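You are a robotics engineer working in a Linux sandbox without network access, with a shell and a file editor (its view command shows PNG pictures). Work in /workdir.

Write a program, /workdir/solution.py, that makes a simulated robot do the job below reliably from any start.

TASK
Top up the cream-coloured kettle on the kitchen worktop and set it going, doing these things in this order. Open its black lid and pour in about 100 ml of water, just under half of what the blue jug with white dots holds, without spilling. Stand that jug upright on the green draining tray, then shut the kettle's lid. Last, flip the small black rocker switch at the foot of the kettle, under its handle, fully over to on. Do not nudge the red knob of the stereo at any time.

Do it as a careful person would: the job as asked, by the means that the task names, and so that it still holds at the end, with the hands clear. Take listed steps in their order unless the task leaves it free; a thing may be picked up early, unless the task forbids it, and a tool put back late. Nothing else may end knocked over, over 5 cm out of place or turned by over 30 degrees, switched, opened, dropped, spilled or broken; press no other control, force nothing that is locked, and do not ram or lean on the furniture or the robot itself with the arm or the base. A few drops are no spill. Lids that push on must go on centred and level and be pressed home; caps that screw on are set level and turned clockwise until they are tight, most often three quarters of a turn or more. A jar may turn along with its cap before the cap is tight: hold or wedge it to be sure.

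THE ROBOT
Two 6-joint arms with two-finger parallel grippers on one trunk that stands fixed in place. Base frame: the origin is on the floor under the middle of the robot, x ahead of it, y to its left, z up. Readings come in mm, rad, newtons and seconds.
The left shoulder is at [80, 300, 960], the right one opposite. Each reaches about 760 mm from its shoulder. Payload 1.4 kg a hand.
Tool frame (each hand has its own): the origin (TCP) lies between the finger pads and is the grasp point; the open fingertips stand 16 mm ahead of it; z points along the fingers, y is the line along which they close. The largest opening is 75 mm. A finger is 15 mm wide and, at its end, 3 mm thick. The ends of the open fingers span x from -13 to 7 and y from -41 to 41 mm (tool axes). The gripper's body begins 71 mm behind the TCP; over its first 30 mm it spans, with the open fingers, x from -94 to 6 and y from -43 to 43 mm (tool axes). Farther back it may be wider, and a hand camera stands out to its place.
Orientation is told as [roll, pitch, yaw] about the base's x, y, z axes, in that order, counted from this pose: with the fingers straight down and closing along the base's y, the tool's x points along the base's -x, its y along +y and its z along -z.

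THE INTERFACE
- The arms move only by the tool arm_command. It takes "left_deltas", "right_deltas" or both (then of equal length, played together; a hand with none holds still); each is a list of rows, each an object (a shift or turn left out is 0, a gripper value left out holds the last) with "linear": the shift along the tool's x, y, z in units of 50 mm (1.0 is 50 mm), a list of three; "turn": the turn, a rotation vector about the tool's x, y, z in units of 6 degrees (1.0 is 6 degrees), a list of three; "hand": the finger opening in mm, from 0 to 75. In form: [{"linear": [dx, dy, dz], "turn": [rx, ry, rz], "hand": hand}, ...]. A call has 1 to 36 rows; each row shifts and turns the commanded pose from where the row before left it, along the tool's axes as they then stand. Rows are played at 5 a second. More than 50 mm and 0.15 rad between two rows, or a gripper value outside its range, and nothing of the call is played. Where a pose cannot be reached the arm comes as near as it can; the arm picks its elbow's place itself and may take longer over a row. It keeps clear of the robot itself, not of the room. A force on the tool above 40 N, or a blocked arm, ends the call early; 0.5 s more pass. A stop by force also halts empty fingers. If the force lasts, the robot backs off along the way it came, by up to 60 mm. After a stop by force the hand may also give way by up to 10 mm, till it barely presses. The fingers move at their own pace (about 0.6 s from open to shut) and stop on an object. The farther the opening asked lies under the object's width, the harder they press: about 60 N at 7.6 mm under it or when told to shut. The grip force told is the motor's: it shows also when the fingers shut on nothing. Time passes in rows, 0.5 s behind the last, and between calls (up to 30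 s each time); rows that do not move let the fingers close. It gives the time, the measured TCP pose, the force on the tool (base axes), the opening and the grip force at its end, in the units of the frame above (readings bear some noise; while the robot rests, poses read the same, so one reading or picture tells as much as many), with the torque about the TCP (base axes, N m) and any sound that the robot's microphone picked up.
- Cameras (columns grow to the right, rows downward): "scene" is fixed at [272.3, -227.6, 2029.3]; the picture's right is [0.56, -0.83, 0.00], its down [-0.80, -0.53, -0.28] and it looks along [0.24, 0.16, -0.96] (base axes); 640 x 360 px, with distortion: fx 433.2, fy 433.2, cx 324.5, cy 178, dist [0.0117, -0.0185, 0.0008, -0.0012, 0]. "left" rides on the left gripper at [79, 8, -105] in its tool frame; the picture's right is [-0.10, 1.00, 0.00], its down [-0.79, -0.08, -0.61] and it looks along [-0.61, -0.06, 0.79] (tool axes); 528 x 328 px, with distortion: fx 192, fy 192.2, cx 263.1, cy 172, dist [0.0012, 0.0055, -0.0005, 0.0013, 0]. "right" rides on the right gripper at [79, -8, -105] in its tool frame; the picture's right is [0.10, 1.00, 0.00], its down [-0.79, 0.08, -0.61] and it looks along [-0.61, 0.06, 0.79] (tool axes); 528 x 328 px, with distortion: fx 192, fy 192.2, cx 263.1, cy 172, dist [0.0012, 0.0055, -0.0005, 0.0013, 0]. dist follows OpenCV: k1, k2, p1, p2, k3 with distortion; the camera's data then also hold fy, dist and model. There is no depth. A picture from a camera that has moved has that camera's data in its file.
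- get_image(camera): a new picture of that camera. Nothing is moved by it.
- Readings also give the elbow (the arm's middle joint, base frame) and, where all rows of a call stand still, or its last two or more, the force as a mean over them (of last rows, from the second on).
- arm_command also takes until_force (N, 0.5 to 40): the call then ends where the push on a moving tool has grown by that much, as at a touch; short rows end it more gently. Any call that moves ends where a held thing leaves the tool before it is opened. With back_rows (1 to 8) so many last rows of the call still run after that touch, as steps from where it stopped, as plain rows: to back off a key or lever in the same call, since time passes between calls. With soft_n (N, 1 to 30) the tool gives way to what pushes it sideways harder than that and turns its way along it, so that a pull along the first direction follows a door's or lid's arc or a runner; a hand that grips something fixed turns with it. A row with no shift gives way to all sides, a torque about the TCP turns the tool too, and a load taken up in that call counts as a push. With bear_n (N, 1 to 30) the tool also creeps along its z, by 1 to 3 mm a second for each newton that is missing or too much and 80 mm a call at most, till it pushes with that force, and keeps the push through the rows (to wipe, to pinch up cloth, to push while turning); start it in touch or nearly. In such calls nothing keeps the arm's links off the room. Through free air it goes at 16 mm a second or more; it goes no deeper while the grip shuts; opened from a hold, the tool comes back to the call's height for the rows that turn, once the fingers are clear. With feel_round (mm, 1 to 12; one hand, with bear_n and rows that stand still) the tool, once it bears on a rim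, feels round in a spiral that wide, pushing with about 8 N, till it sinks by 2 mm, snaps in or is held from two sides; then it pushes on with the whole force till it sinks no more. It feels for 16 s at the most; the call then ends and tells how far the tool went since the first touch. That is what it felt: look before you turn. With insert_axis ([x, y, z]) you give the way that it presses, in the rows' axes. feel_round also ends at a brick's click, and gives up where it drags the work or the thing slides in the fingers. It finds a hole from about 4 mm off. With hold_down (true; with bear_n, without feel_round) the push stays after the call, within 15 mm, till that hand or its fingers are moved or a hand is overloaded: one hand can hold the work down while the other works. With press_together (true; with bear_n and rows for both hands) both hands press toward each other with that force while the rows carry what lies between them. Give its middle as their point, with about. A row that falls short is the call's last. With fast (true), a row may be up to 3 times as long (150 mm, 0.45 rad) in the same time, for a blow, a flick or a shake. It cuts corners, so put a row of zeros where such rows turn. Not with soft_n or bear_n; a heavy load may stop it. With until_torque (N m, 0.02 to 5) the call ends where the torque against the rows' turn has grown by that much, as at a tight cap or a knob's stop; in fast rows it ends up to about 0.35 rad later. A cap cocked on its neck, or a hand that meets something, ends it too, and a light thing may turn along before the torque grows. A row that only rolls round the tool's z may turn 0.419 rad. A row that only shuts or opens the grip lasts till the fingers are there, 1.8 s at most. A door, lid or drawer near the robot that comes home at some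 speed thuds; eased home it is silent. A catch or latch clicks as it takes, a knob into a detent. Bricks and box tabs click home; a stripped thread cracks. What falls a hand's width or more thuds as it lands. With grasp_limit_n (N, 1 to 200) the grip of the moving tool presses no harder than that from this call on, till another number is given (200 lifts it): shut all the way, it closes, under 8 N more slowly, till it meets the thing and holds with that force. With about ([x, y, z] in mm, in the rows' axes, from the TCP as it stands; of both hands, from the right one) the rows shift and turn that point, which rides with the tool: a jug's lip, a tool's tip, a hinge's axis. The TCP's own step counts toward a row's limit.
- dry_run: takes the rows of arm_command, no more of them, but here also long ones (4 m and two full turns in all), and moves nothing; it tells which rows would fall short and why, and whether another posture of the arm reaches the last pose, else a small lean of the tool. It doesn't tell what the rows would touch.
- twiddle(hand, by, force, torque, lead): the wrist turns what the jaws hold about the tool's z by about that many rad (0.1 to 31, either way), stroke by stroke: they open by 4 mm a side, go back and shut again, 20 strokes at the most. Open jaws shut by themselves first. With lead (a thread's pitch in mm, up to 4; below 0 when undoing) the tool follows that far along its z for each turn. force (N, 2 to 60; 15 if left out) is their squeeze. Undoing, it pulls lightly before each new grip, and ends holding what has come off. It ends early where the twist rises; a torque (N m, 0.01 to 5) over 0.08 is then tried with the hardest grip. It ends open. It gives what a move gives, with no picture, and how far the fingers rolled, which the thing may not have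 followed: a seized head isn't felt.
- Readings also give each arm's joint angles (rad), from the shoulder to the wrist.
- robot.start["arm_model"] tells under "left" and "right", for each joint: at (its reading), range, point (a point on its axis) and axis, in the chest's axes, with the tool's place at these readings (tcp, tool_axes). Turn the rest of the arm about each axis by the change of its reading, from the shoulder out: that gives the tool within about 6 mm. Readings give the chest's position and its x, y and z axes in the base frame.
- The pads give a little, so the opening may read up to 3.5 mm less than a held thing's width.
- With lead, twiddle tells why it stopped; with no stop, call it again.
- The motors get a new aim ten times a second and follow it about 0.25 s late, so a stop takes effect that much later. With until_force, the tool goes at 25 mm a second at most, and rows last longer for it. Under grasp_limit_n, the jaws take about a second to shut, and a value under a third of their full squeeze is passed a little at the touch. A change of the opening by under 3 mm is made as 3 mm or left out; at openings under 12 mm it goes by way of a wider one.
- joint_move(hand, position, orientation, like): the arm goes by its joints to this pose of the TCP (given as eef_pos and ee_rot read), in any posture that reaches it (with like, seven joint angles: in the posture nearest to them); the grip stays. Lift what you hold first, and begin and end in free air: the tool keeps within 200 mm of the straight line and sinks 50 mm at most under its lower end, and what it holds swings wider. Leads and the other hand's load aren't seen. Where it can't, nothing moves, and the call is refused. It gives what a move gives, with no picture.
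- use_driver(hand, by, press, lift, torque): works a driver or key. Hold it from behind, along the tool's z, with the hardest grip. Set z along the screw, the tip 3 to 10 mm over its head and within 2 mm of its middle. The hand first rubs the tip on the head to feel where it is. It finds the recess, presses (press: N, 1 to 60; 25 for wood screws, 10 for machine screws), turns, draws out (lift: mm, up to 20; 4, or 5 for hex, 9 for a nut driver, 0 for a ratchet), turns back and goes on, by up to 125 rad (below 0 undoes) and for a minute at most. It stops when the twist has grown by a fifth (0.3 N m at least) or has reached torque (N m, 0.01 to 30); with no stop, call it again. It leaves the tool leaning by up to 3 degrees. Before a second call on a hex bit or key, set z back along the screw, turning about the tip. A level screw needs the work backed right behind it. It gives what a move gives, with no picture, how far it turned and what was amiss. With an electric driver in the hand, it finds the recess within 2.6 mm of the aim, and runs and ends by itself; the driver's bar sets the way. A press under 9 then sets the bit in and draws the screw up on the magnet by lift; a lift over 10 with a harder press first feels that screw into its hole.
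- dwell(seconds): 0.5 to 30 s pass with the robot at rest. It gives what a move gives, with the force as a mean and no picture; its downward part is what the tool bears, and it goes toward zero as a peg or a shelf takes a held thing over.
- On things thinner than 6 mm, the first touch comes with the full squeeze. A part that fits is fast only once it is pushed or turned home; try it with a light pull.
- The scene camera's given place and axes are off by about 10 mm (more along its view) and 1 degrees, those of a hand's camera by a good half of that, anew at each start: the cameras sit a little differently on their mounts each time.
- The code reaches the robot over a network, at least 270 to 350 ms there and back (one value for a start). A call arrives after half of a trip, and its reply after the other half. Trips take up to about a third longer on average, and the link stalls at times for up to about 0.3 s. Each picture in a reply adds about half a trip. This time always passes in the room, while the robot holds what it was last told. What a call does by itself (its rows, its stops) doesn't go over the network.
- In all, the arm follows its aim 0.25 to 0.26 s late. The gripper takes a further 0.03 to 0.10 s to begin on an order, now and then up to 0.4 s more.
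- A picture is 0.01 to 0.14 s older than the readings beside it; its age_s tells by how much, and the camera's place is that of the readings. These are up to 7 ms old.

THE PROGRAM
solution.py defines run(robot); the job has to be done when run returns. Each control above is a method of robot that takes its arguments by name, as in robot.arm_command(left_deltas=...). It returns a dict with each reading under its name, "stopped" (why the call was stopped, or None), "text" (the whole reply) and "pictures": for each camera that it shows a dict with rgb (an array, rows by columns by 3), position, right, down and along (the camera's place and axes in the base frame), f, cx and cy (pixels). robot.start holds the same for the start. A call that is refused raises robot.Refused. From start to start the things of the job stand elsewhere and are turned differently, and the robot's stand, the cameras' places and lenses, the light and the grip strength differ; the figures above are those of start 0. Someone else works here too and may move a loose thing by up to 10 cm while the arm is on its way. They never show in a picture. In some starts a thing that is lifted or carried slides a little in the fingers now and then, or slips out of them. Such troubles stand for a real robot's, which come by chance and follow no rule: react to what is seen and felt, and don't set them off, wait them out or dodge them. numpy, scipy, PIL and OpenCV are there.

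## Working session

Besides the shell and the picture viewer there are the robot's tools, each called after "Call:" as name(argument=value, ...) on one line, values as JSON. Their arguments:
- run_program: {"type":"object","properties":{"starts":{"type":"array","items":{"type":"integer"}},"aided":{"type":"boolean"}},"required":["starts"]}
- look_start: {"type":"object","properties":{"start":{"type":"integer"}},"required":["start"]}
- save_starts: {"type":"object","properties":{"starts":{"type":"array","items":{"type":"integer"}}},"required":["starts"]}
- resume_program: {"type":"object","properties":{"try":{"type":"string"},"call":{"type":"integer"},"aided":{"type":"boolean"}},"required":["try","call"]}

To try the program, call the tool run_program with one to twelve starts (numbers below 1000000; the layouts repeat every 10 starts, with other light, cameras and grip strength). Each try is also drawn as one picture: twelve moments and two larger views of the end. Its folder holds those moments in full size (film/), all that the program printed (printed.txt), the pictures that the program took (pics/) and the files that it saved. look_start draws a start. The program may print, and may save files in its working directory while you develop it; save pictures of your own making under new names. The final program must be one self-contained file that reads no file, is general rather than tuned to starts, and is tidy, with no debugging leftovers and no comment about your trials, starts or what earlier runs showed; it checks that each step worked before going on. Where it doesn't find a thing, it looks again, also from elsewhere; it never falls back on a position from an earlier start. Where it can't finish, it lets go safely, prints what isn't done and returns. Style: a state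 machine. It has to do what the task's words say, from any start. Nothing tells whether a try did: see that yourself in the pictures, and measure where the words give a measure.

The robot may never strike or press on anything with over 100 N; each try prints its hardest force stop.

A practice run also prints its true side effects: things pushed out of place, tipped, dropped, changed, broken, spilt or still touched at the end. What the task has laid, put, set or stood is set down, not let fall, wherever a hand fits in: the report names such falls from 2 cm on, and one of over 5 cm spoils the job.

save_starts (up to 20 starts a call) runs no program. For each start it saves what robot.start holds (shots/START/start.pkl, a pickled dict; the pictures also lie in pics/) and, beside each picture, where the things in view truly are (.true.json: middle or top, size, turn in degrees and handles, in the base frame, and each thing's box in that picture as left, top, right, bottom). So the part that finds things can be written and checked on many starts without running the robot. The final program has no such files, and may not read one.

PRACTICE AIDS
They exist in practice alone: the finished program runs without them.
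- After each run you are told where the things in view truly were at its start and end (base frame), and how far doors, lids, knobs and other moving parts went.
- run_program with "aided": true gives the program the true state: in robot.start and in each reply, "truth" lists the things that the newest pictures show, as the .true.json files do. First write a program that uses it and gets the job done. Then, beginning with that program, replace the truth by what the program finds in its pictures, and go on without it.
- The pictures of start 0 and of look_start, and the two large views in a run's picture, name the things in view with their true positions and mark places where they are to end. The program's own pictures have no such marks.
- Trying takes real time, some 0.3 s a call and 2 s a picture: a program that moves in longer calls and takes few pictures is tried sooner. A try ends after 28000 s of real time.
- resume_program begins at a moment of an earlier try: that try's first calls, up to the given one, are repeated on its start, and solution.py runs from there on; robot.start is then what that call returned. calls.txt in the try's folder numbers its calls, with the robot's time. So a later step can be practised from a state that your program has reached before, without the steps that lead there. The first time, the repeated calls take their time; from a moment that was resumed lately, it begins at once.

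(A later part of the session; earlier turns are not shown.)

```bash
cd /workdir; cat src/b_view.py src/c_hand.py; cat dev.py
```

```text
# ------------------------------------------------------------------ pictures

class View:
    """One picture, with the camera's pose and the pixels that the own hand leaves free."""

    def __init__(self, picture):
        self.rgb = picture["rgb"]
        self.height, self.width = self.rgb.shape[:2]
        u, _, v = np.linalg.svd(np.stack([picture[k] for k in ("right", "down", "along")], 1))
        self.camera = Pose(picture["position"], u @ v)
        self.K = np.array([[picture["f"], 0, picture["cx"]],
                           [0, picture.get("fy", picture["f"]), picture["cy"]], [0, 0, 1.0]])
        self.dist = np.array(picture.get("dist", np.zeros(5)), float)
        self.free = np.ones((self.height, self.width), np.uint8)
        smooth = cv2.GaussianBlur(self.rgb.astype(np.float32), (0, 0), 0.7)
        self.colour = smooth / smooth.reshape(-1, 3).mean()
        self.light = np.sqrt(self.colour.mean(2))
        red, green, blue = np.moveaxis(self.colour, 2, 0)
        self.blue = (blue - red) / (blue + red + 0.15)
        self.green = (green - blue) / (green + blue + 0.15)

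    def project(self, points):
        c = (np.asarray(points, float) - self.camera.p) @ self.camera.R
        x, y = np.moveaxis(c[..., :2] / np.maximum(c[..., 2:], 1.0), -1, 0)
        k1, k2, p1, p2, k3 = self.dist
        r = np.minimum(x * x + y * y, 4.0)
        gain = 1 + r * (k1 + r * (k2 + r * k3))
        x, y = (x * gain + 2 * p1 * x * y + p2 * (r + 2 * x * x),
                y * gain + 2 * p2 * x * y + p1 * (r + 2 * y * y))
        return np.stack([self.K[0, 0] * x + self.K[0, 2], self.K[1, 1] * y + self.K[1, 2]], -1)

    def rays(self, pixels):
        flat = cv2.undistortPoints(np.asarray(pixels, float).reshape(-1, 1, 2), self.K, self.dist)[:, 0]
        return unit(np.c_[flat, np.ones(len(flat))] @ self.camera.R.T)

    def sample(self, image, pixels, nearest=False):
        uv = np.clip(pixels, -99, 9999).astype(np.float32).reshape(len(pixels), -1, 2)
        out = cv2.remap(image, uv, None, cv2.INTER_NEAREST if nearest else cv2.INTER_LINEAR,
                        borderMode=cv2.BORDER_CONSTANT if nearest else cv2.BORDER_REPLICATE)
        return out.reshape(pixels.shape[:-1] + image.shape[2:])

    def shows(self, pixels):
        return self.sample(self.free, pixels, nearest=True) > 0

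    def cover(self, points, margin=3):
        """Mark the convex hull of some points in space as hidden."""
        hull = cv2.convexHull(np.clip(self.project(points), -9999, 9999).round().astype(np.int32))
        cv2.fillConvexPoly(self.free, hull, 0)
        cv2.polylines(self.free, [hull], True, 0, 2 * margin + 1)


def room_tilt(view, search=9):
    """The rotation that sets a camera square with the room's straight edges, and its doubt in degrees."""
    grey = np.clip(255 * view.light / np.percentile(view.light, 99), 0, 255).astype(np.uint8)
    found = cv2.createLineSegmentDetector().detect(grey)[0]
    ends = np.zeros((0, 2, 2)) if found is None else found.reshape(-1, 2, 2).astype(float)
    length = np.linalg.norm(ends[:, 0] - ends[:, 1], axis=1)
    ends, length = ends[length > 14], length[length > 14]
    if len(ends) < 10:
        return np.eye(3), 90.0
    length = length * view.shows(ends.mean(1)) + 1e-3
    a, b = view.rays(ends[:, 0]), view.rays(ends[:, 1])
    normal, middle = unit(np.cross(a, b)), unit(a + b)
    sigma = np.hypot(0.005, 0.35 / length)

    def misfit(axes):
        lever = np.sqrt(np.maximum(1 - (middle @ axes) ** 2, 0.02))
        return normal @ axes / lever, lever

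    steps = np.radians(np.arange(-search, search + 0.1, 1.0))
    tries = Rotation.from_rotvec(grid(steps, steps, steps)).as_matrix()
    least = np.abs(misfit(tries)[0]).min(2)
    axes = tries[np.argmax((length * np.exp(-0.5 * (least / np.hypot(sigma, 0.012)) ** 2)).sum(1))]
    rows = np.arange(len(ends))
    for _ in range(15):
        error, lever = misfit(axes)
        which = np.abs(error).argmin(1)
        error = error[rows, which]
        jacobian = np.cross(axes.T[which], normal) / lever[rows, which, None]
        weight = 1 / sigma ** 2 / (1 + (error / sigma / 1.5) ** 2) ** 2
        hessian = jacobian.T @ (jacobian * weight[:, None]) + 100 * np.eye(3)
        axes = turn(-np.linalg.solve(hessian, jacobian.T @ (weight * error))) @ axes
    return axes.T, np.degrees(np.sqrt(np.trace(np.linalg.inv(hessian))))


# ------------------------------------------------------------------ outlines and their fit

DARK, ANY, BRIGHT = 1, 0, -1    # how the inner side of an edge compares with the outer


def edge(points, inner, kind, seen=True):
    """Rows of an outline: point, next point along, a point on the inner side, kind, visible."""
    points = np.asarray(points, float)
    rows = np.empty((len(points), 11))
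    rows[:, 0:3], rows[:, 3:6] = points, points + unit(np.gradient(points, axis=0))
    rows[:, 6:9], rows[:, 9], rows[:, 10] = inner, kind, seen
    return rows


def placed(pose, rows):
    return np.c_[pose(rows[:, :9].reshape(-1, 3)).reshape(-1, 9), rows[:, 9:]]


def polyline(corners, count):
    corners = np.asarray(corners, float)
    at = np.linspace(0, len(corners) - 1, 2 * count + 1)[1::2]
    return np.stack([np.interp(at, np.arange(len(corners)), c) for c in corners.T], 1)


def ring(radius, z, degrees):
    a = np.radians(degrees)
    return np.stack(np.broadcast_arrays(radius * np.cos(a), radius * np.sin(a), z), -1)


def flanks(profile, count, eye, kind):
    """Both silhouettes of a turned shape with the given (radius, height) profile."""
    radius, z = polyline(profile, count).T
    cosine = (radius - np.gradient(radius, z) * (z - eye[2])) / max(np.hypot(eye[0], eye[1]), 1.0)
    half = np.degrees(np.arccos(np.clip(cosine, -0.99, 0.99)))
    return np.vstack([edge(ring(radius, z, bearing(eye) + side * half), ring(0, z, 0), kind, np.abs(cosine) < 0.9)
                      for side in (-1, 1)])


def tube(corners, radius, count, eye, kind):
    """Both silhouettes of a round bar."""
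    middle = polyline(corners, count)
    across = np.cross(unit(np.gradient(middle, axis=0)), unit(middle - eye))
    return np.vstack([edge(middle + side * radius * unit(across), middle, kind,
                           np.linalg.norm(across, axis=1) > 0.4) for side in (-1, 1)])


def hide_behind(rows, eye, profile):
    """Mark the rows that a turned shape hides from the eye."""
    radius, z = np.array(profile, float).T
    way = rows[:, None, :3] + unit(eye - rows[:, :3])[:, None] * np.arange(4, 200, 6.0)[:, None]
    inside = np.hypot(way[..., 0], way[..., 1]) < np.interp(way[..., 2], z, radius, 0, 0) - 1
    rows[:, 10] *= ~inside.any(1)
    return rows


def in_picture(view, rows):
    """Pixels and outward normals of an outline."""
    pixel = view.project(rows[:, 0:3])
    normal = unit(view.project(rows[:, 3:6]) - pixel)[:, ::-1] * [1, -1]
    outward = np.sum(normal * (pixel - view.project(rows[:, 6:9])), 1)
    return pixel, normal * np.where(outward < 0, -1, 1)[:, None]


def find_edges(view, image, pixel, normal, kind, reach):
    """Offset and height of the best step in the image along each normal."""
    along = np.arange(-reach - 1, reach + 1.1, 0.5)
    line = pixel[:, None] + normal[:, None] * along[:, None]
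    side = (normal[:, ::-1] * [1, -1])[:, None]
    profile = sum(view.sample(image, line + k * side) for k in (-1, 0, 1)) / 3
    step = profile[:, 4:] - profile[:, :-4]
    step = np.where(kind[:, None] == ANY, np.abs(step), kind[:, None] * step)
    along = along[2:-2]
    peak = (step[:, 1:-1] >= step[:, :-2]) & (step[:, 1:-1] >= step[:, 2:])
    merit = peak * np.sqrt(np.maximum(step[:, 1:-1], 0)) * np.exp(-0.7 * (along[1:-1] / reach) ** 2)
    i, best = np.arange(len(pixel)), merit.argmax(1) + 1
    before, top, after = step[i, best - 1], step[i, best], step[i, best + 1]
    offset = along[best] + 0.25 * np.clip((after - before) / np.maximum(2 * top - before - after, 1e-6), -1, 1)
    return offset, top * (merit.max(1) > 0)


def search_outline(view, image, rows, shifts, contrast, blur):
    """The score of an outline under each of many shifts in space."""
    rows = rows[rows[:, 10] > 0]
    smooth = cv2.GaussianBlur(image, (0, 0), blur)
    normal = in_picture(view, rows)[1] * blur * 1.3
    pixel = view.project(rows[:, :3] + shifts[:, None])
    step = view.sample(smooth, pixel + normal) - view.sample(smooth, pixel - normal)
    step = np.where(rows[:, 9] == ANY, 0.5 * np.abs(step), rows[:, 9] * step)
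    return (np.tanh(step / contrast) * view.shows(pixel)).sum(1)


def fit_outline(view, image, outline, start, sigma, contrast, reaches=(7, 5, 4, 3, 2, 2)):
    """Fit the numbers behind outline(numbers) to the image's edges.

    Returns the numbers, the share of the visible outline that lies on an edge, and their doubt.
    """
    start, sigma = np.array(start, float), np.array(sigma, float)
    move = np.zeros(len(start))
    for reach in reaches:
        numbers = start + sigma * move
        rows = outline(numbers)
        pixel, normal = in_picture(view, rows)
        visible = (rows[:, 10] > 0) & view.shows(pixel)
        offset, height = find_edges(view, image, pixel, normal, rows[:, 9], reach)
        trust = visible * np.clip(height / contrast - 0.3, 0, 1)
        jacobian = np.stack([np.sum((view.project(outline(numbers + 0.01 * d)[:, :3]) - pixel) * normal, 1) / 0.01
                             for d in np.diag(sigma)], 1)
        change = np.zeros(len(start))
        for _ in range(6):
            error = offset - jacobian @ change
            weight = 2 * trust / (1 + (error / (0.35 * reach + 0.2)) ** 2) ** 2
            hessian = jacobian.T @ (jacobian * weight[:, None]) + np.eye(len(start))
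            change = np.linalg.solve(hessian, jacobian.T @ (weight * offset) - move)
        move += change
    share = np.sum(trust * (np.abs(error) < 1.2)) / max(visible.sum(), 12)
    return start + sigma * move, share, sigma * np.sqrt(np.diag(np.linalg.inv(hessian)))


# ------------------------------------------------------------------ the hand's own shape and its camera

ROLL_AXIS = vec(-44, 0, 0)      # a point on the last joint's axis, in tool axes


def finger_outline(opening):
    """What a hand's camera sees of its finger ends, in tool axes."""
    half, rows = opening / 2, []
    for side in (-1, 1):
        flip = vec(1, side, 1)
        for corners, count, inward in (
                ([(5.3, 2.5, 11.8), (5.3, 4, 2.8), (5.3, 5.5, -5.2), (5.3, 6.8, -12.2), (5.3, 13.2, -27.2),
                  (5.3, 20.4, -44.2)], 20, (0, -3, 0)),
                ([(-8.4, 0, 13.8), (-15.2, 0, 5.8), (-21.5, 0, -2.2), (-26.5, 0, -10.2), (-31.6, 0, -18.2)],
                 16, (3, 3, 0)),
                ([(4.3, -0.9, 13.8), (-8.4, 0, 13.8)], 5, (0, 3, 0)),
                ([(5.3, 0.3, 13.8), (5.3, 2.2, 13.8)], 4, (0, 0, -3))):
            points = (polyline(corners, count) + [0, half, 0]) * flip
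            rows.append(edge(points, points + flip * inward, DARK))
    return np.vstack(rows)


def hand_hulls(opening):
    """The fingers and their rail as convex pieces, in tool axes."""
    finger = [(6, 0, 15), (-9, 0, 15), (6, 3, 15), (-9, 3, 15), (6, 0, -65), (-80, 0, -65), (-80, 0, -52),
              (6, 27, -65), (6, 25, -50), (-80, 27, -55)]
    return [grid((-94, 7), (-45, 45), (-60, -72))] + [
        (np.array(finger) + [0, opening / 2, 0]) * [1, side, 1] for side in (-1, 1)]


def calibrate_mount(view, opening):
    """Where a hand's camera really sits, from its picture of the fingers; the view is in tool axes."""
    rows, steps = finger_outline(opening), np.arange(-18, 18.1, 2)
    shifts = grid(steps, steps, steps)
    score = search_outline(view, view.light, rows, shifts, 0.15, 1.5) - 0.005 * (shifts ** 2).sum(1)

    def error(n):
        return Pose(n[:3]) @ Pose().turned(turn(np.radians(n[3:])), view.camera.p)

    numbers, share, _ = fit_outline(view, view.light, lambda n: placed(error(n), rows),
                                    np.r_[shifts[score.argmax()], 0, 0, 0], [5, 5, 5, 0.3, 0.3, 0.3], 0.08,
                                    (4, 3, 2, 2))
    return error(numbers).inv() @ view.camera, share


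def flex_pose(rotvec):
    """The true tool in the read tool's axes: mostly an error of the last joint."""
    rolled = Pose().turned(turn([0, 0, rotvec[2]]), ROLL_AXIS)
    return Pose(rolled.p, turn(rotvec))


import glob,pickle,json
for f in sorted(glob.glob('/workdir/src/[a-e]_*.py')): exec(compile(open(f).read(),f,'exec'))
np.set_printoptions(precision=2,suppress=True,linewidth=200)
def start_of(s):
    d=pickle.load(open(f'shots/{s}/start.pkl','rb'));T={}
    for c in ('scene','left','right'):
        for t in json.load(open(f'shots/{s}/pics/000_{c}.true.json'))['things']: T[t['name']]=t
    return d,T
def read_pose(r,h): return Pose(r[h+'_eef_pos'],Rotation.from_euler('xyz',r[h+'_ee_rot']).as_matrix()@TOOL_DOWN)
def draw(view,rows,z=3,size=None,gamma=.65,centre=None,flip=True,col=(0,255,255),extra=None):
    px=view.project(rows[:,:3]);ok=(rows[:,10]>0);sh=view.shows(px)
    inb=ok&(px[:,0]>0)&(px[:,0]<view.width)&(px[:,1]>0)&(px[:,1]<view.height)
    w,h=size or (210,160)
    c=np.array(centre) if centre is not None else ((px[inb].min(0)+px[inb].max(0))/2 if inb.any() else np.array([264,164]))
    x0,y0=(c-[w/2,h/2]).round().astype(int)
    im=cv2.copyMakeBorder(view.rgb[...,::-1],400,400,400,400,0)[y0+400:y0+400+h,x0+400:x0+400+w]
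    im=cv2.resize((255*(im/255.)**gamma).astype(np.uint8),(int(w*z),int(h*z)),interpolation=cv2.INTER_CUBIC)
    for u,s in zip(px[ok],sh[ok]):
        cv2.circle(im,tuple((((u-[x0,y0]+.5)*z-.5)*8).round().astype(int)),10,col if s else (0,0,255),-1,cv2.LINE_AA,3)
    if extra is not None:
        for u in extra: cv2.circle(im,tuple((((u-[x0,y0]+.5)*z-.5)*8).round().astype(int)),10,(255,0,255),-1,cv2.LINE_AA,3)
    return np.ascontiguousarray(im[::-1,::-1]) if flip else im
def tile(ims,cols=3,out='pics/z.png'):
    ims=list(ims)
    while len(ims)%cols: ims.append(ims[0]*0)
    cv2.imwrite(out,np.vstack([np.hstack(ims[i:i+cols]) for i in range(0,len(ims),cols)]))
def label(im,t): cv2.putText(im,str(t),(4,14),0,.45,(0,0,0),3);cv2.putText(im,str(t),(4,14),0,.45,(255,255,255),1);return im
_M={}
def mounts(s):
    if s not in _M:
        d,T=start_of(s);_M[s]={}
        for h in('left','right'):
            v=View(d['pictures'][h]);v.camera=nom=read_pose(d,h).inv()@v.camera
            _M[s][h]=(nom,calibrate_mount(v,d[h+'_opening'])[0])
    return _M[s]
def views(run,cams=('left','right')):
    f=glob.glob(f'runs/{run:03d}_*/log.pkl')[0];s=int(f.split('start')[1].split('/')[0]);out=[]
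    for rec in pickle.load(open(f,'rb')):
        n,c,r=rec[:3];st=rec[3] if len(rec)>3 else {}
        if c not in cams:continue
        v=View(r['pictures'][c]);v.cam=c;v.T={t['name']:t for t in r.get('truth',[])};v.state=st
        if c!='scene':
            nom,true=mounts(s)[c];tool=v.camera@nom.inv();v.camera=tool@true
            for P in hand_hulls(st.get(c+'_opening',75)):v.cover(tool(P))
            Q,sd=room_tilt(v);v.sd=sd;v.flex=tool.R.T@rotvec_of(Q)
            v.tool=tool@flex_pose(v.flex);v.camera=v.tool@true
        out.append(v)
    return out
```

```bash
cd /workdir; cat lib0.py lib0b.py e1.py; cat fitk.py; cat sheet.py
```

```text
import math, pickle, time
import numpy as np, cv2
from scipy.spatial.transform import Rotation as Rot
R0=np.diag([-1.,1.,-1.])
def rot_of(rpy): return Rot.from_euler('xyz',rpy).as_matrix()@R0
def rpy_of(R): return Rot.from_matrix(R@R0.T).as_euler('xyz')
def rv(v): return Rot.from_rotvec(v).as_matrix()
def log(R): return Rot.from_matrix(R).as_rotvec()
def D(r,p,y): return rot_of(np.radians([r,p,y]))
np.set_printoptions(precision=1,suppress=True,linewidth=200)
class X:
    def __init__(s,robot):
        s.robot=robot; s.r=robot.start; s.log=[]
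        s.cmd={h:s.pose(h) for h in('left','right')}
    def pose(s,h): return np.array(s.r[h+'_eef_pos'],float),rot_of(s.r[h+'_ee_rot'])
    def rows(s,p0,Ra,p1,Rb,step=30,ang=0.1,hand=None):
        w=log(Ra.T@Rb); n=max(1,int(np.ceil(max(np.linalg.norm(p1-p0)/step,np.linalg.norm(w)/ang))))
        out=[];R=Ra
        for i in range(n):
            row={'linear':list(R.T@(p1-p0)/n/50),'turn':list(w/n/np.radians(6))}
            if hand is not None: row['hand']=hand
            out.append(row);R=R@rv(w/n)
        return out
    def go(s,h,p,R=None,step=30,ang=0.1,hand=None,frm='cmd',**kw):
        p0,Ra=s.cmd[h] if frm=='cmd' else s.pose(h)
        p=np.array(p,float);R=Ra if R is None else R
        rows=s.rows(p0,Ra,p,R,step,ang,hand)
        for i in range(0,len(rows),36):
            s.r=s.robot.arm_command(**{h+'_deltas':rows[i:i+36]},**kw)
            if s.r['stopped']: break
        s.cmd[h]=(p,R)
        q,Q=s.pose(h)
        print(h,'t',s.r['t'],'cmd',p,'err',q-p,'rot err',np.degrees(log(Q@R.T)),'F',s.r[h+'_ft_force'],'q',s.r[h+'_joint angles'],'open',s.r[h+'_opening'],'stop',s.r['stopped'],list(s.r.get('pictures',{})))
        return s.r
    def pic(s,c,name):
        r=s.robot.get_image(camera=c); s.log.append((name,c,r))
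        pickle.dump(s.log,open('log.pkl','wb'))
        return r
class Kin:
    def __init__(s,start,h):
        m=start['arm_model'][h]; s.idx=[0,1,3,4,5,6]
        c=np.array(start['chest position']);A=np.array(start['chest axes']).T
        s.at=np.array(m['at'])[s.idx]; s.rng=np.array(m['range'])[s.idx]
        s.pt=np.array(m['point'])[s.idx]@A.T+c; s.ax=np.array(m['axis'])[s.idx]@A.T
        s.ax/=np.linalg.norm(s.ax,axis=1)[:,None]
        s.tcp=A@np.array(m['tcp'])+c; s.R=A@Rot.from_matrix(np.array(m['tool_axes']).T).as_matrix()
    def fk(s,q,full=False):
        R=np.eye(3);t=np.zeros(3);P=[];W=[]
        for i in range(6):
            P.append(R@s.pt[i]+t);W.append(R@s.ax[i])
            Q=cv2.Rodrigues(s.ax[i]*(q[i]-s.at[i]))[0]
            t=R@(s.pt[i]-Q@s.pt[i])+t;R=R@Q
        if full: return R@s.tcp+t,R@s.R,np.array(P),np.array(W)
        return R@s.tcp+t,R@s.R
    def ik(s,p,R,q=None):
        q=np.array([0,.6,1.4,0.,1.57,0]) if q is None else np.array(q,float)
        for it in range(80):
            a,A,P,W=s.fk(q,True)
            e=np.r_[(p-a)/200,log(R@A.T)]
            if np.linalg.norm(e)<1e-4:break
            J=np.vstack([np.cross(W,a-P).T/200,W.T])
            dq=np.linalg.solve(J.T@J+1e-3*np.eye(6),J.T@e)
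            q=np.clip(q+dq*min(1,0.4/np.abs(dq).max()),s.rng[:,0],s.rng[:,1])
        return q,np.linalg.norm(e)*200
def aim(az,dip,roll=0):
    return rv([0,0,np.radians(az)])@rv([0,np.radians(dip-90),0])@R0@rv([0,0,np.radians(roll)])
class Y:
    def __init__(s,robot):
        s.robot=robot; s.r=robot.start; s.log=[]
        s.K={h:Kin(robot.start,h) for h in('left','right')} if 'arm_model' in robot.start else None
        s.cmd={h:s.pose(h) for h in('left','right')}
    def pose(s,h): return np.array(s.r[h+'_eef_pos'],float),rot_of(s.r[h+'_ee_rot'])
    def path(s,h,poses,step=25,ang=0.08,hand=None,hold=0,say=True,**kw):
        p0,Ra=s.cmd[h];rows=[]
        for p1,Rb in poses:
            p1=np.array(p1,float);Rb=Ra if Rb is None else Rb
            rows+=X.rows(None,p0,Ra,p1,Rb,step,ang,hand);p0,Ra=p1,Rb
        rows+=[{} if hand is None else {'hand':hand}]*hold
        for i in range(0,len(rows),36):
            s.r=s.robot.arm_command(**{h+'_deltas':rows[i:i+36]},**kw)
            if s.r['stopped']: break
        q,Q=s.pose(h)
        s.cmd[h]=(q,Q) if s.r['stopped'] or np.linalg.norm(q-p0)>25 else (p0,Ra)
        extra=[l for l in s.r['text'].split('\n') if not l.startswith(('left','right','chest','t:'))]
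        if say: print(h,'t',s.r['t'],'to',p0,'err',q-p0,'rot',np.degrees(log(Q@Ra.T)),'F',s.r[h+'_ft_force'],'op',s.r[h+'_opening'],s.r[h+'_gripper_force'],'stop',s.r['stopped'],extra)
        return s.r
    def go(s,h,p,R=None,n=1,**kw):
        if R is None: R=s.cmd[h][1]
        p=np.array(p,float)
        s.path(h,[(p,R)],**kw)
        for i in range(n-1):
            q,Q=s.pose(h);c,C=s.cmd[h]
            s.path(h,[(c+p-q,R@Q.T@C)],**kw)
    def grip(s,h,w,**kw): s.path(h,[],hand=w,hold=4,**kw)
    def pic(s,c,name=''):
        r=s.robot.get_image(camera=c); s.log.append((name,c,r,{k:v for k,v in s.r.items() if k!='pictures'}))
        pickle.dump(s.log,open('log.pkl','wb'))
        s.T={**getattr(s,'T',{}),**{t['name']:t for t in r.get('truth',[])}}
        return r
    def tell(s,*names):
        s.pic('scene')
        for n in names: print('   ',n,{k:v for k,v in s.T[n].items() if k in('now','centre','yaw','tilt')})
def run(robot):
    x=Y(robot); x.pic('scene')
    k=np.array(x.T['kettle base']['centre']);k[2]=0
    j=np.array(x.T['coffee bean jug']['centre']);j[2]=0
    def go(h,p,R,**kw):
        e=x.K[h].ik(np.array(p,float),R)[1]
        if e>1: print('SKIP',h,p,e);return
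        x.go(h,p,R,say=False,**kw);x.pic(h)
    x.go('left',[306,300,1000],aim(0,70))
    go('left',k+[-180,30,1055],aim(-10,48))
    go('left',k+[-190,-60,1055],aim(15,48))
    go('left',k+[-150,0,980],aim(0,45,85))
    go('left',k+[-150,0,1100],aim(0,35,0))
    go('left',k+[-90,10,1100],aim(0,25,0))
    go('left',k+[-170,0,1000],aim(0,45,0))
    go('left',k+[-150,-50,930],aim(0,45,0))
    go('left',k+[-115,-58,895],aim(0,45,0))
    go('left',k+[-140,-60,900],aim(-40,45,0))
    x.go('left',k+[-200,0,1000],aim(0,45,0))
    x.go('left',[380,330,1050],aim(0,50))
    x.go('right',[400,-300,990],aim(0,60))
    go('right',k+[-150,-120,1040],aim(40,45))
    go('right',k+[-120,-130,960],aim(40,40))
    go('right',k+[-115,-75,900],aim(35,40))
    go('right',j+[-150,-30,950],aim(20,40))
    go('right',j+[-90,-20,930],aim(20,35))
    go('right',j+[-60,-70,950],aim(50,30))
    go('right',j+[-20,-70,950],aim(65,20))
    go('right',j+[-20,-50,990],aim(40,25))
    go('right',j+[-120,-200,1000],aim(0,45))
    go('right',j+[-50,-300,1000],aim(30,35))
from dev import *
def kettle(eye,s):
    r0,z0,r1,z1,rm,zb=s[:6]
    prof=[(r0,z0),(rm,(z0+z1)/2),(r1,z1)]
    b=bearing(eye);out=[]
    out.append(flanks([(r0-.3,z0+3),(rm,(z0+z1)/2),(r1+3,z1-30)],14,eye,ANY))
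    a=b+np.linspace(-65,65,22)
    P=ring(r0,z0,a);out.append(edge(P,P+[0,0,5],BRIGHT))
    P=ring(r1,z1,a);out.append(edge(P,P-[0,0,5],BRIGHT,np.abs(wrap(a-180))>45))
    P=ring(89.5,0,b+np.linspace(-65,65,14));out.append(edge(P,P+[0,0,5],DARK))
    h=s[6:18].reshape(-1,2);out.append(hide_behind(tube([(x,0,z) for x,z in h],s[18],20,eye,DARK),eye,prof))
    return np.vstack(out)
s0=vec(77,33,60,205,68.5,0, 75,190,108,190,124,165,130,80,112,52,85,48,10)
if __name__=='__main__':
    V=views(4)+views(5)+views(6)
    pickle.dump(V,open('/tmp/V.pkl','wb'))
    ims=[]
    for i,v in enumerate(V):
        k=v.T.get('kettle')
        if not k: continue
        c=np.array(k['centre'])-31.3*heading(k['yaw']);n0=vec(c[0],c[1],830,k['yaw'])
        def o(n):
            P=standing(*n);return placed(P,kettle(P.inv()(v.camera.p),s0))
        n,q,sd=fit_outline(v,v.light,o,n0,[8,8,8,1],.08,(10,7,5,4,3,2))
        print(i,v.cam,v.camera.p,np.degrees(v.flex),round(v.sd,2),n-n0,round(q,2),sd)
        ims.append(label(draw(v,o(n),z=1.2,size=(400,328)),i))
    tile([ims[i] for i in (0,1,2,7,8,10,11,12,19,20,23,30)],4)
import sys,cv2,numpy as np,glob,os
def sheet(files,out,cols=3,scale=1.2,flip=True):
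    ims=[]
    for f in files:
        im=cv2.imread(f)
        if flip and 'scene' not in f: im=im[::-1,::-1]
        im=cv2.resize(im,(int(528*scale),int(328*scale)),interpolation=cv2.INTER_CUBIC)
        cv2.putText(im,os.path.basename(f),(5,15),0,0.5,(0,255,255),1);ims.append(im)
    while len(ims)%cols: ims.append(ims[0]*0)
    cv2.imwrite(out,np.vstack([np.hstack(ims[i:i+cols]) for i in range(0,len(ims),cols)]))
if __name__=='__main__':
    d=sys.argv[1];pat=sys.argv[2]
    fs=[f for f in sorted(glob.glob(f'{d}/pics/*{pat}*.png')) if '/000_' not in f]
    if len(sys.argv)>3: fs=eval('fs['+sys.argv[3]+']')
    sheet(fs,'pics/s.png')
def crop(f,cx,cy,w,h,z,flip=True):
    im=cv2.imread(f)
    if flip and 'scene' not in f: im=im[::-1,::-1]
    im=cv2.copyMakeBorder(im,200,200,200,200,0)
    return cv2.resize(im[cy+200-h//2:cy+200+h//2,cx+200-w//2:cx+200+w//2],None,fx=z,fy=z,interpolation=cv2.INTER_CUBIC)
```

```bash
cd /workdir; python3 sheet.py runs/008_start3 left; cp pics/s.png pics/s1.png; python3 sheet.py runs/008_start3 right; cp pics/s.png pics/s2.png; nproc; cat shots/0/pics/000_scene.true.json | head -c 3500
```

```text
2
{"time_s": 0.0, "things": [{"name": "kettle lid", "centre": [611.0, 117.0, 1045.0], "handles": [[610.0, 133.0, 1068.0]], "moves": "turns", "axis": [1.0, 0.0, 0.0], "pivot": [610.0, 58.0, 1045.0], "now": -0.0, "shut_open": [0.0, 82.0], "box": [267, 77, 316, 121]}, {"name": "coffee bean jug", "centre": [676.0, -60.0, 875.0], "size": [120.0, 68.0, 90.0], "yaw": 180.0, "tilt": 0, "foot_top_z": [830.0, 920.0], "handles": [[624.0, -60.0, 884.0]], "box": [349, 118, 379, 158]}, {"name": "kettle", "centre": [610.0, 89.0, 944.0], "size": [219.0, 156.0, 196.0], "yaw": -90.0, "tilt": 0, "foot_top_z": [846.0, 1042.0], "handles": [[610.0, -5.0, 959.0]],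 "box": [264, 78, 337, 154]}, {"name": "draining tray", "centre": [685.0, -338.0, 842.0], "size": [260.0, 400.0, 25.0], "yaw": -58.0, "tilt": 0, "foot_top_z": [830.0, 855.0], "box": [398, 127, 497, 271]}, {"name": "kettle switch", "centre": [513.0, 65.0, 868.0], "handles": [[509.0, 62.0, 872.0]], "moves": "turns", "axis": [0.5, -0.87, 0.0], "pivot": [547.0, 84.0, 868.0], "now": -0.0, "shut_open": [0.0, 14.0], "box": [287, 152, 297, 169]}, {"name": "stereo power knob", "centre": [727.0, 255.0, 1020.0], "handles": [[719.0, 255.0, 1020.0]], "moves": "turns", "axis": [1.0, 0.0, 0.0], "pivot": [738.0, 255.0, 1020.0], "now": 0.0, "shut_open": [0.0, 70.0], "box": [270, 34, 284, 51]}, {"name": "honey jar", "centre": [560.0, 380.0, 883.0], "size": [80.0, 80.0, 94.0], "yaw": -120.0, "tilt": 0, "foot_top_z": [836.0, 929.0], "box": [196, 77, 229, 108]}, {"name": "honey jar lid", "centre": [560.0, 380.0, 936.0], "size": [73.0, 73.0, 12.0], "yaw": -120.0, "tilt": 0, "foot_top_z": [930.0, 942.0], "box": [193, 68, 221, 94]}, {"name": "far kitchen drawer", "centre": [657.0, -360.0, 725.0], "handles": [[474.0, -360.0, 688.0]], "moves": "slides", "axis": [-1.0, 0.0, 0.0], "now": 0.0, "shut_open": [0.0, 343.0], "box": [345, 223, 473, 310]}, {"name": "low crate", "centre": [585.0, 470.0, 915.0], "size": [420.0, 250.0, 170.0], "yaw": -90.0, "tilt": 0, "foot_top_z": [830.0, 1000.0], "box": [93, -5, 278, 144]}, {"name": "kettle base", "centre": [610.0, 120.0, 841.0], "size": [179.0, 179.0, 23.0], "yaw": -90.0, "tilt": 0, "foot_top_z": [830.0, 853.0], "box": [265, 110, 327, 160]}, {"name": "cream tub", "centre": [610.0, 540.0, 897.0], "size": [134.0, 134.0, 122.0], "yaw": -140.0, "tilt": 0, "foot_top_z": [836.0, 958.0], "box": [158, 36, 205, 75]}, {"name": "cream tub cap", "centre": [610.0, 540.0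, 957.0], "size": [142.0, 142.0, 10.0], "yaw": -140.0, "tilt": 0, "foot_top_z": [952.0, 962.0], "box": [146, 13, 198, 58]}, {"name": "near kitchen drawer", "centre": [657.0, 480.0, 725.0], "handles": [[474.0, 480.0, 688.0]], "moves": "slides", "axis": [-1.0, 0.0, 0.0], "now": 0.0, "shut_open": [0.0, 343.0], "box": [138, 85, 239, 156]}, {"name": "near cassette flap", "centre": [731.0, 225.0, 911.0], "handles": [[721.0, 225.0, 949.0]], "moves": "turns", "axis": [0.0, -1.0, 0.0], "pivot": [730.0, 225.0, 865.0], "now": -0.0, "shut_open": [0.0, 38.0], "box": [271, 50, 306, 82]}]}
```

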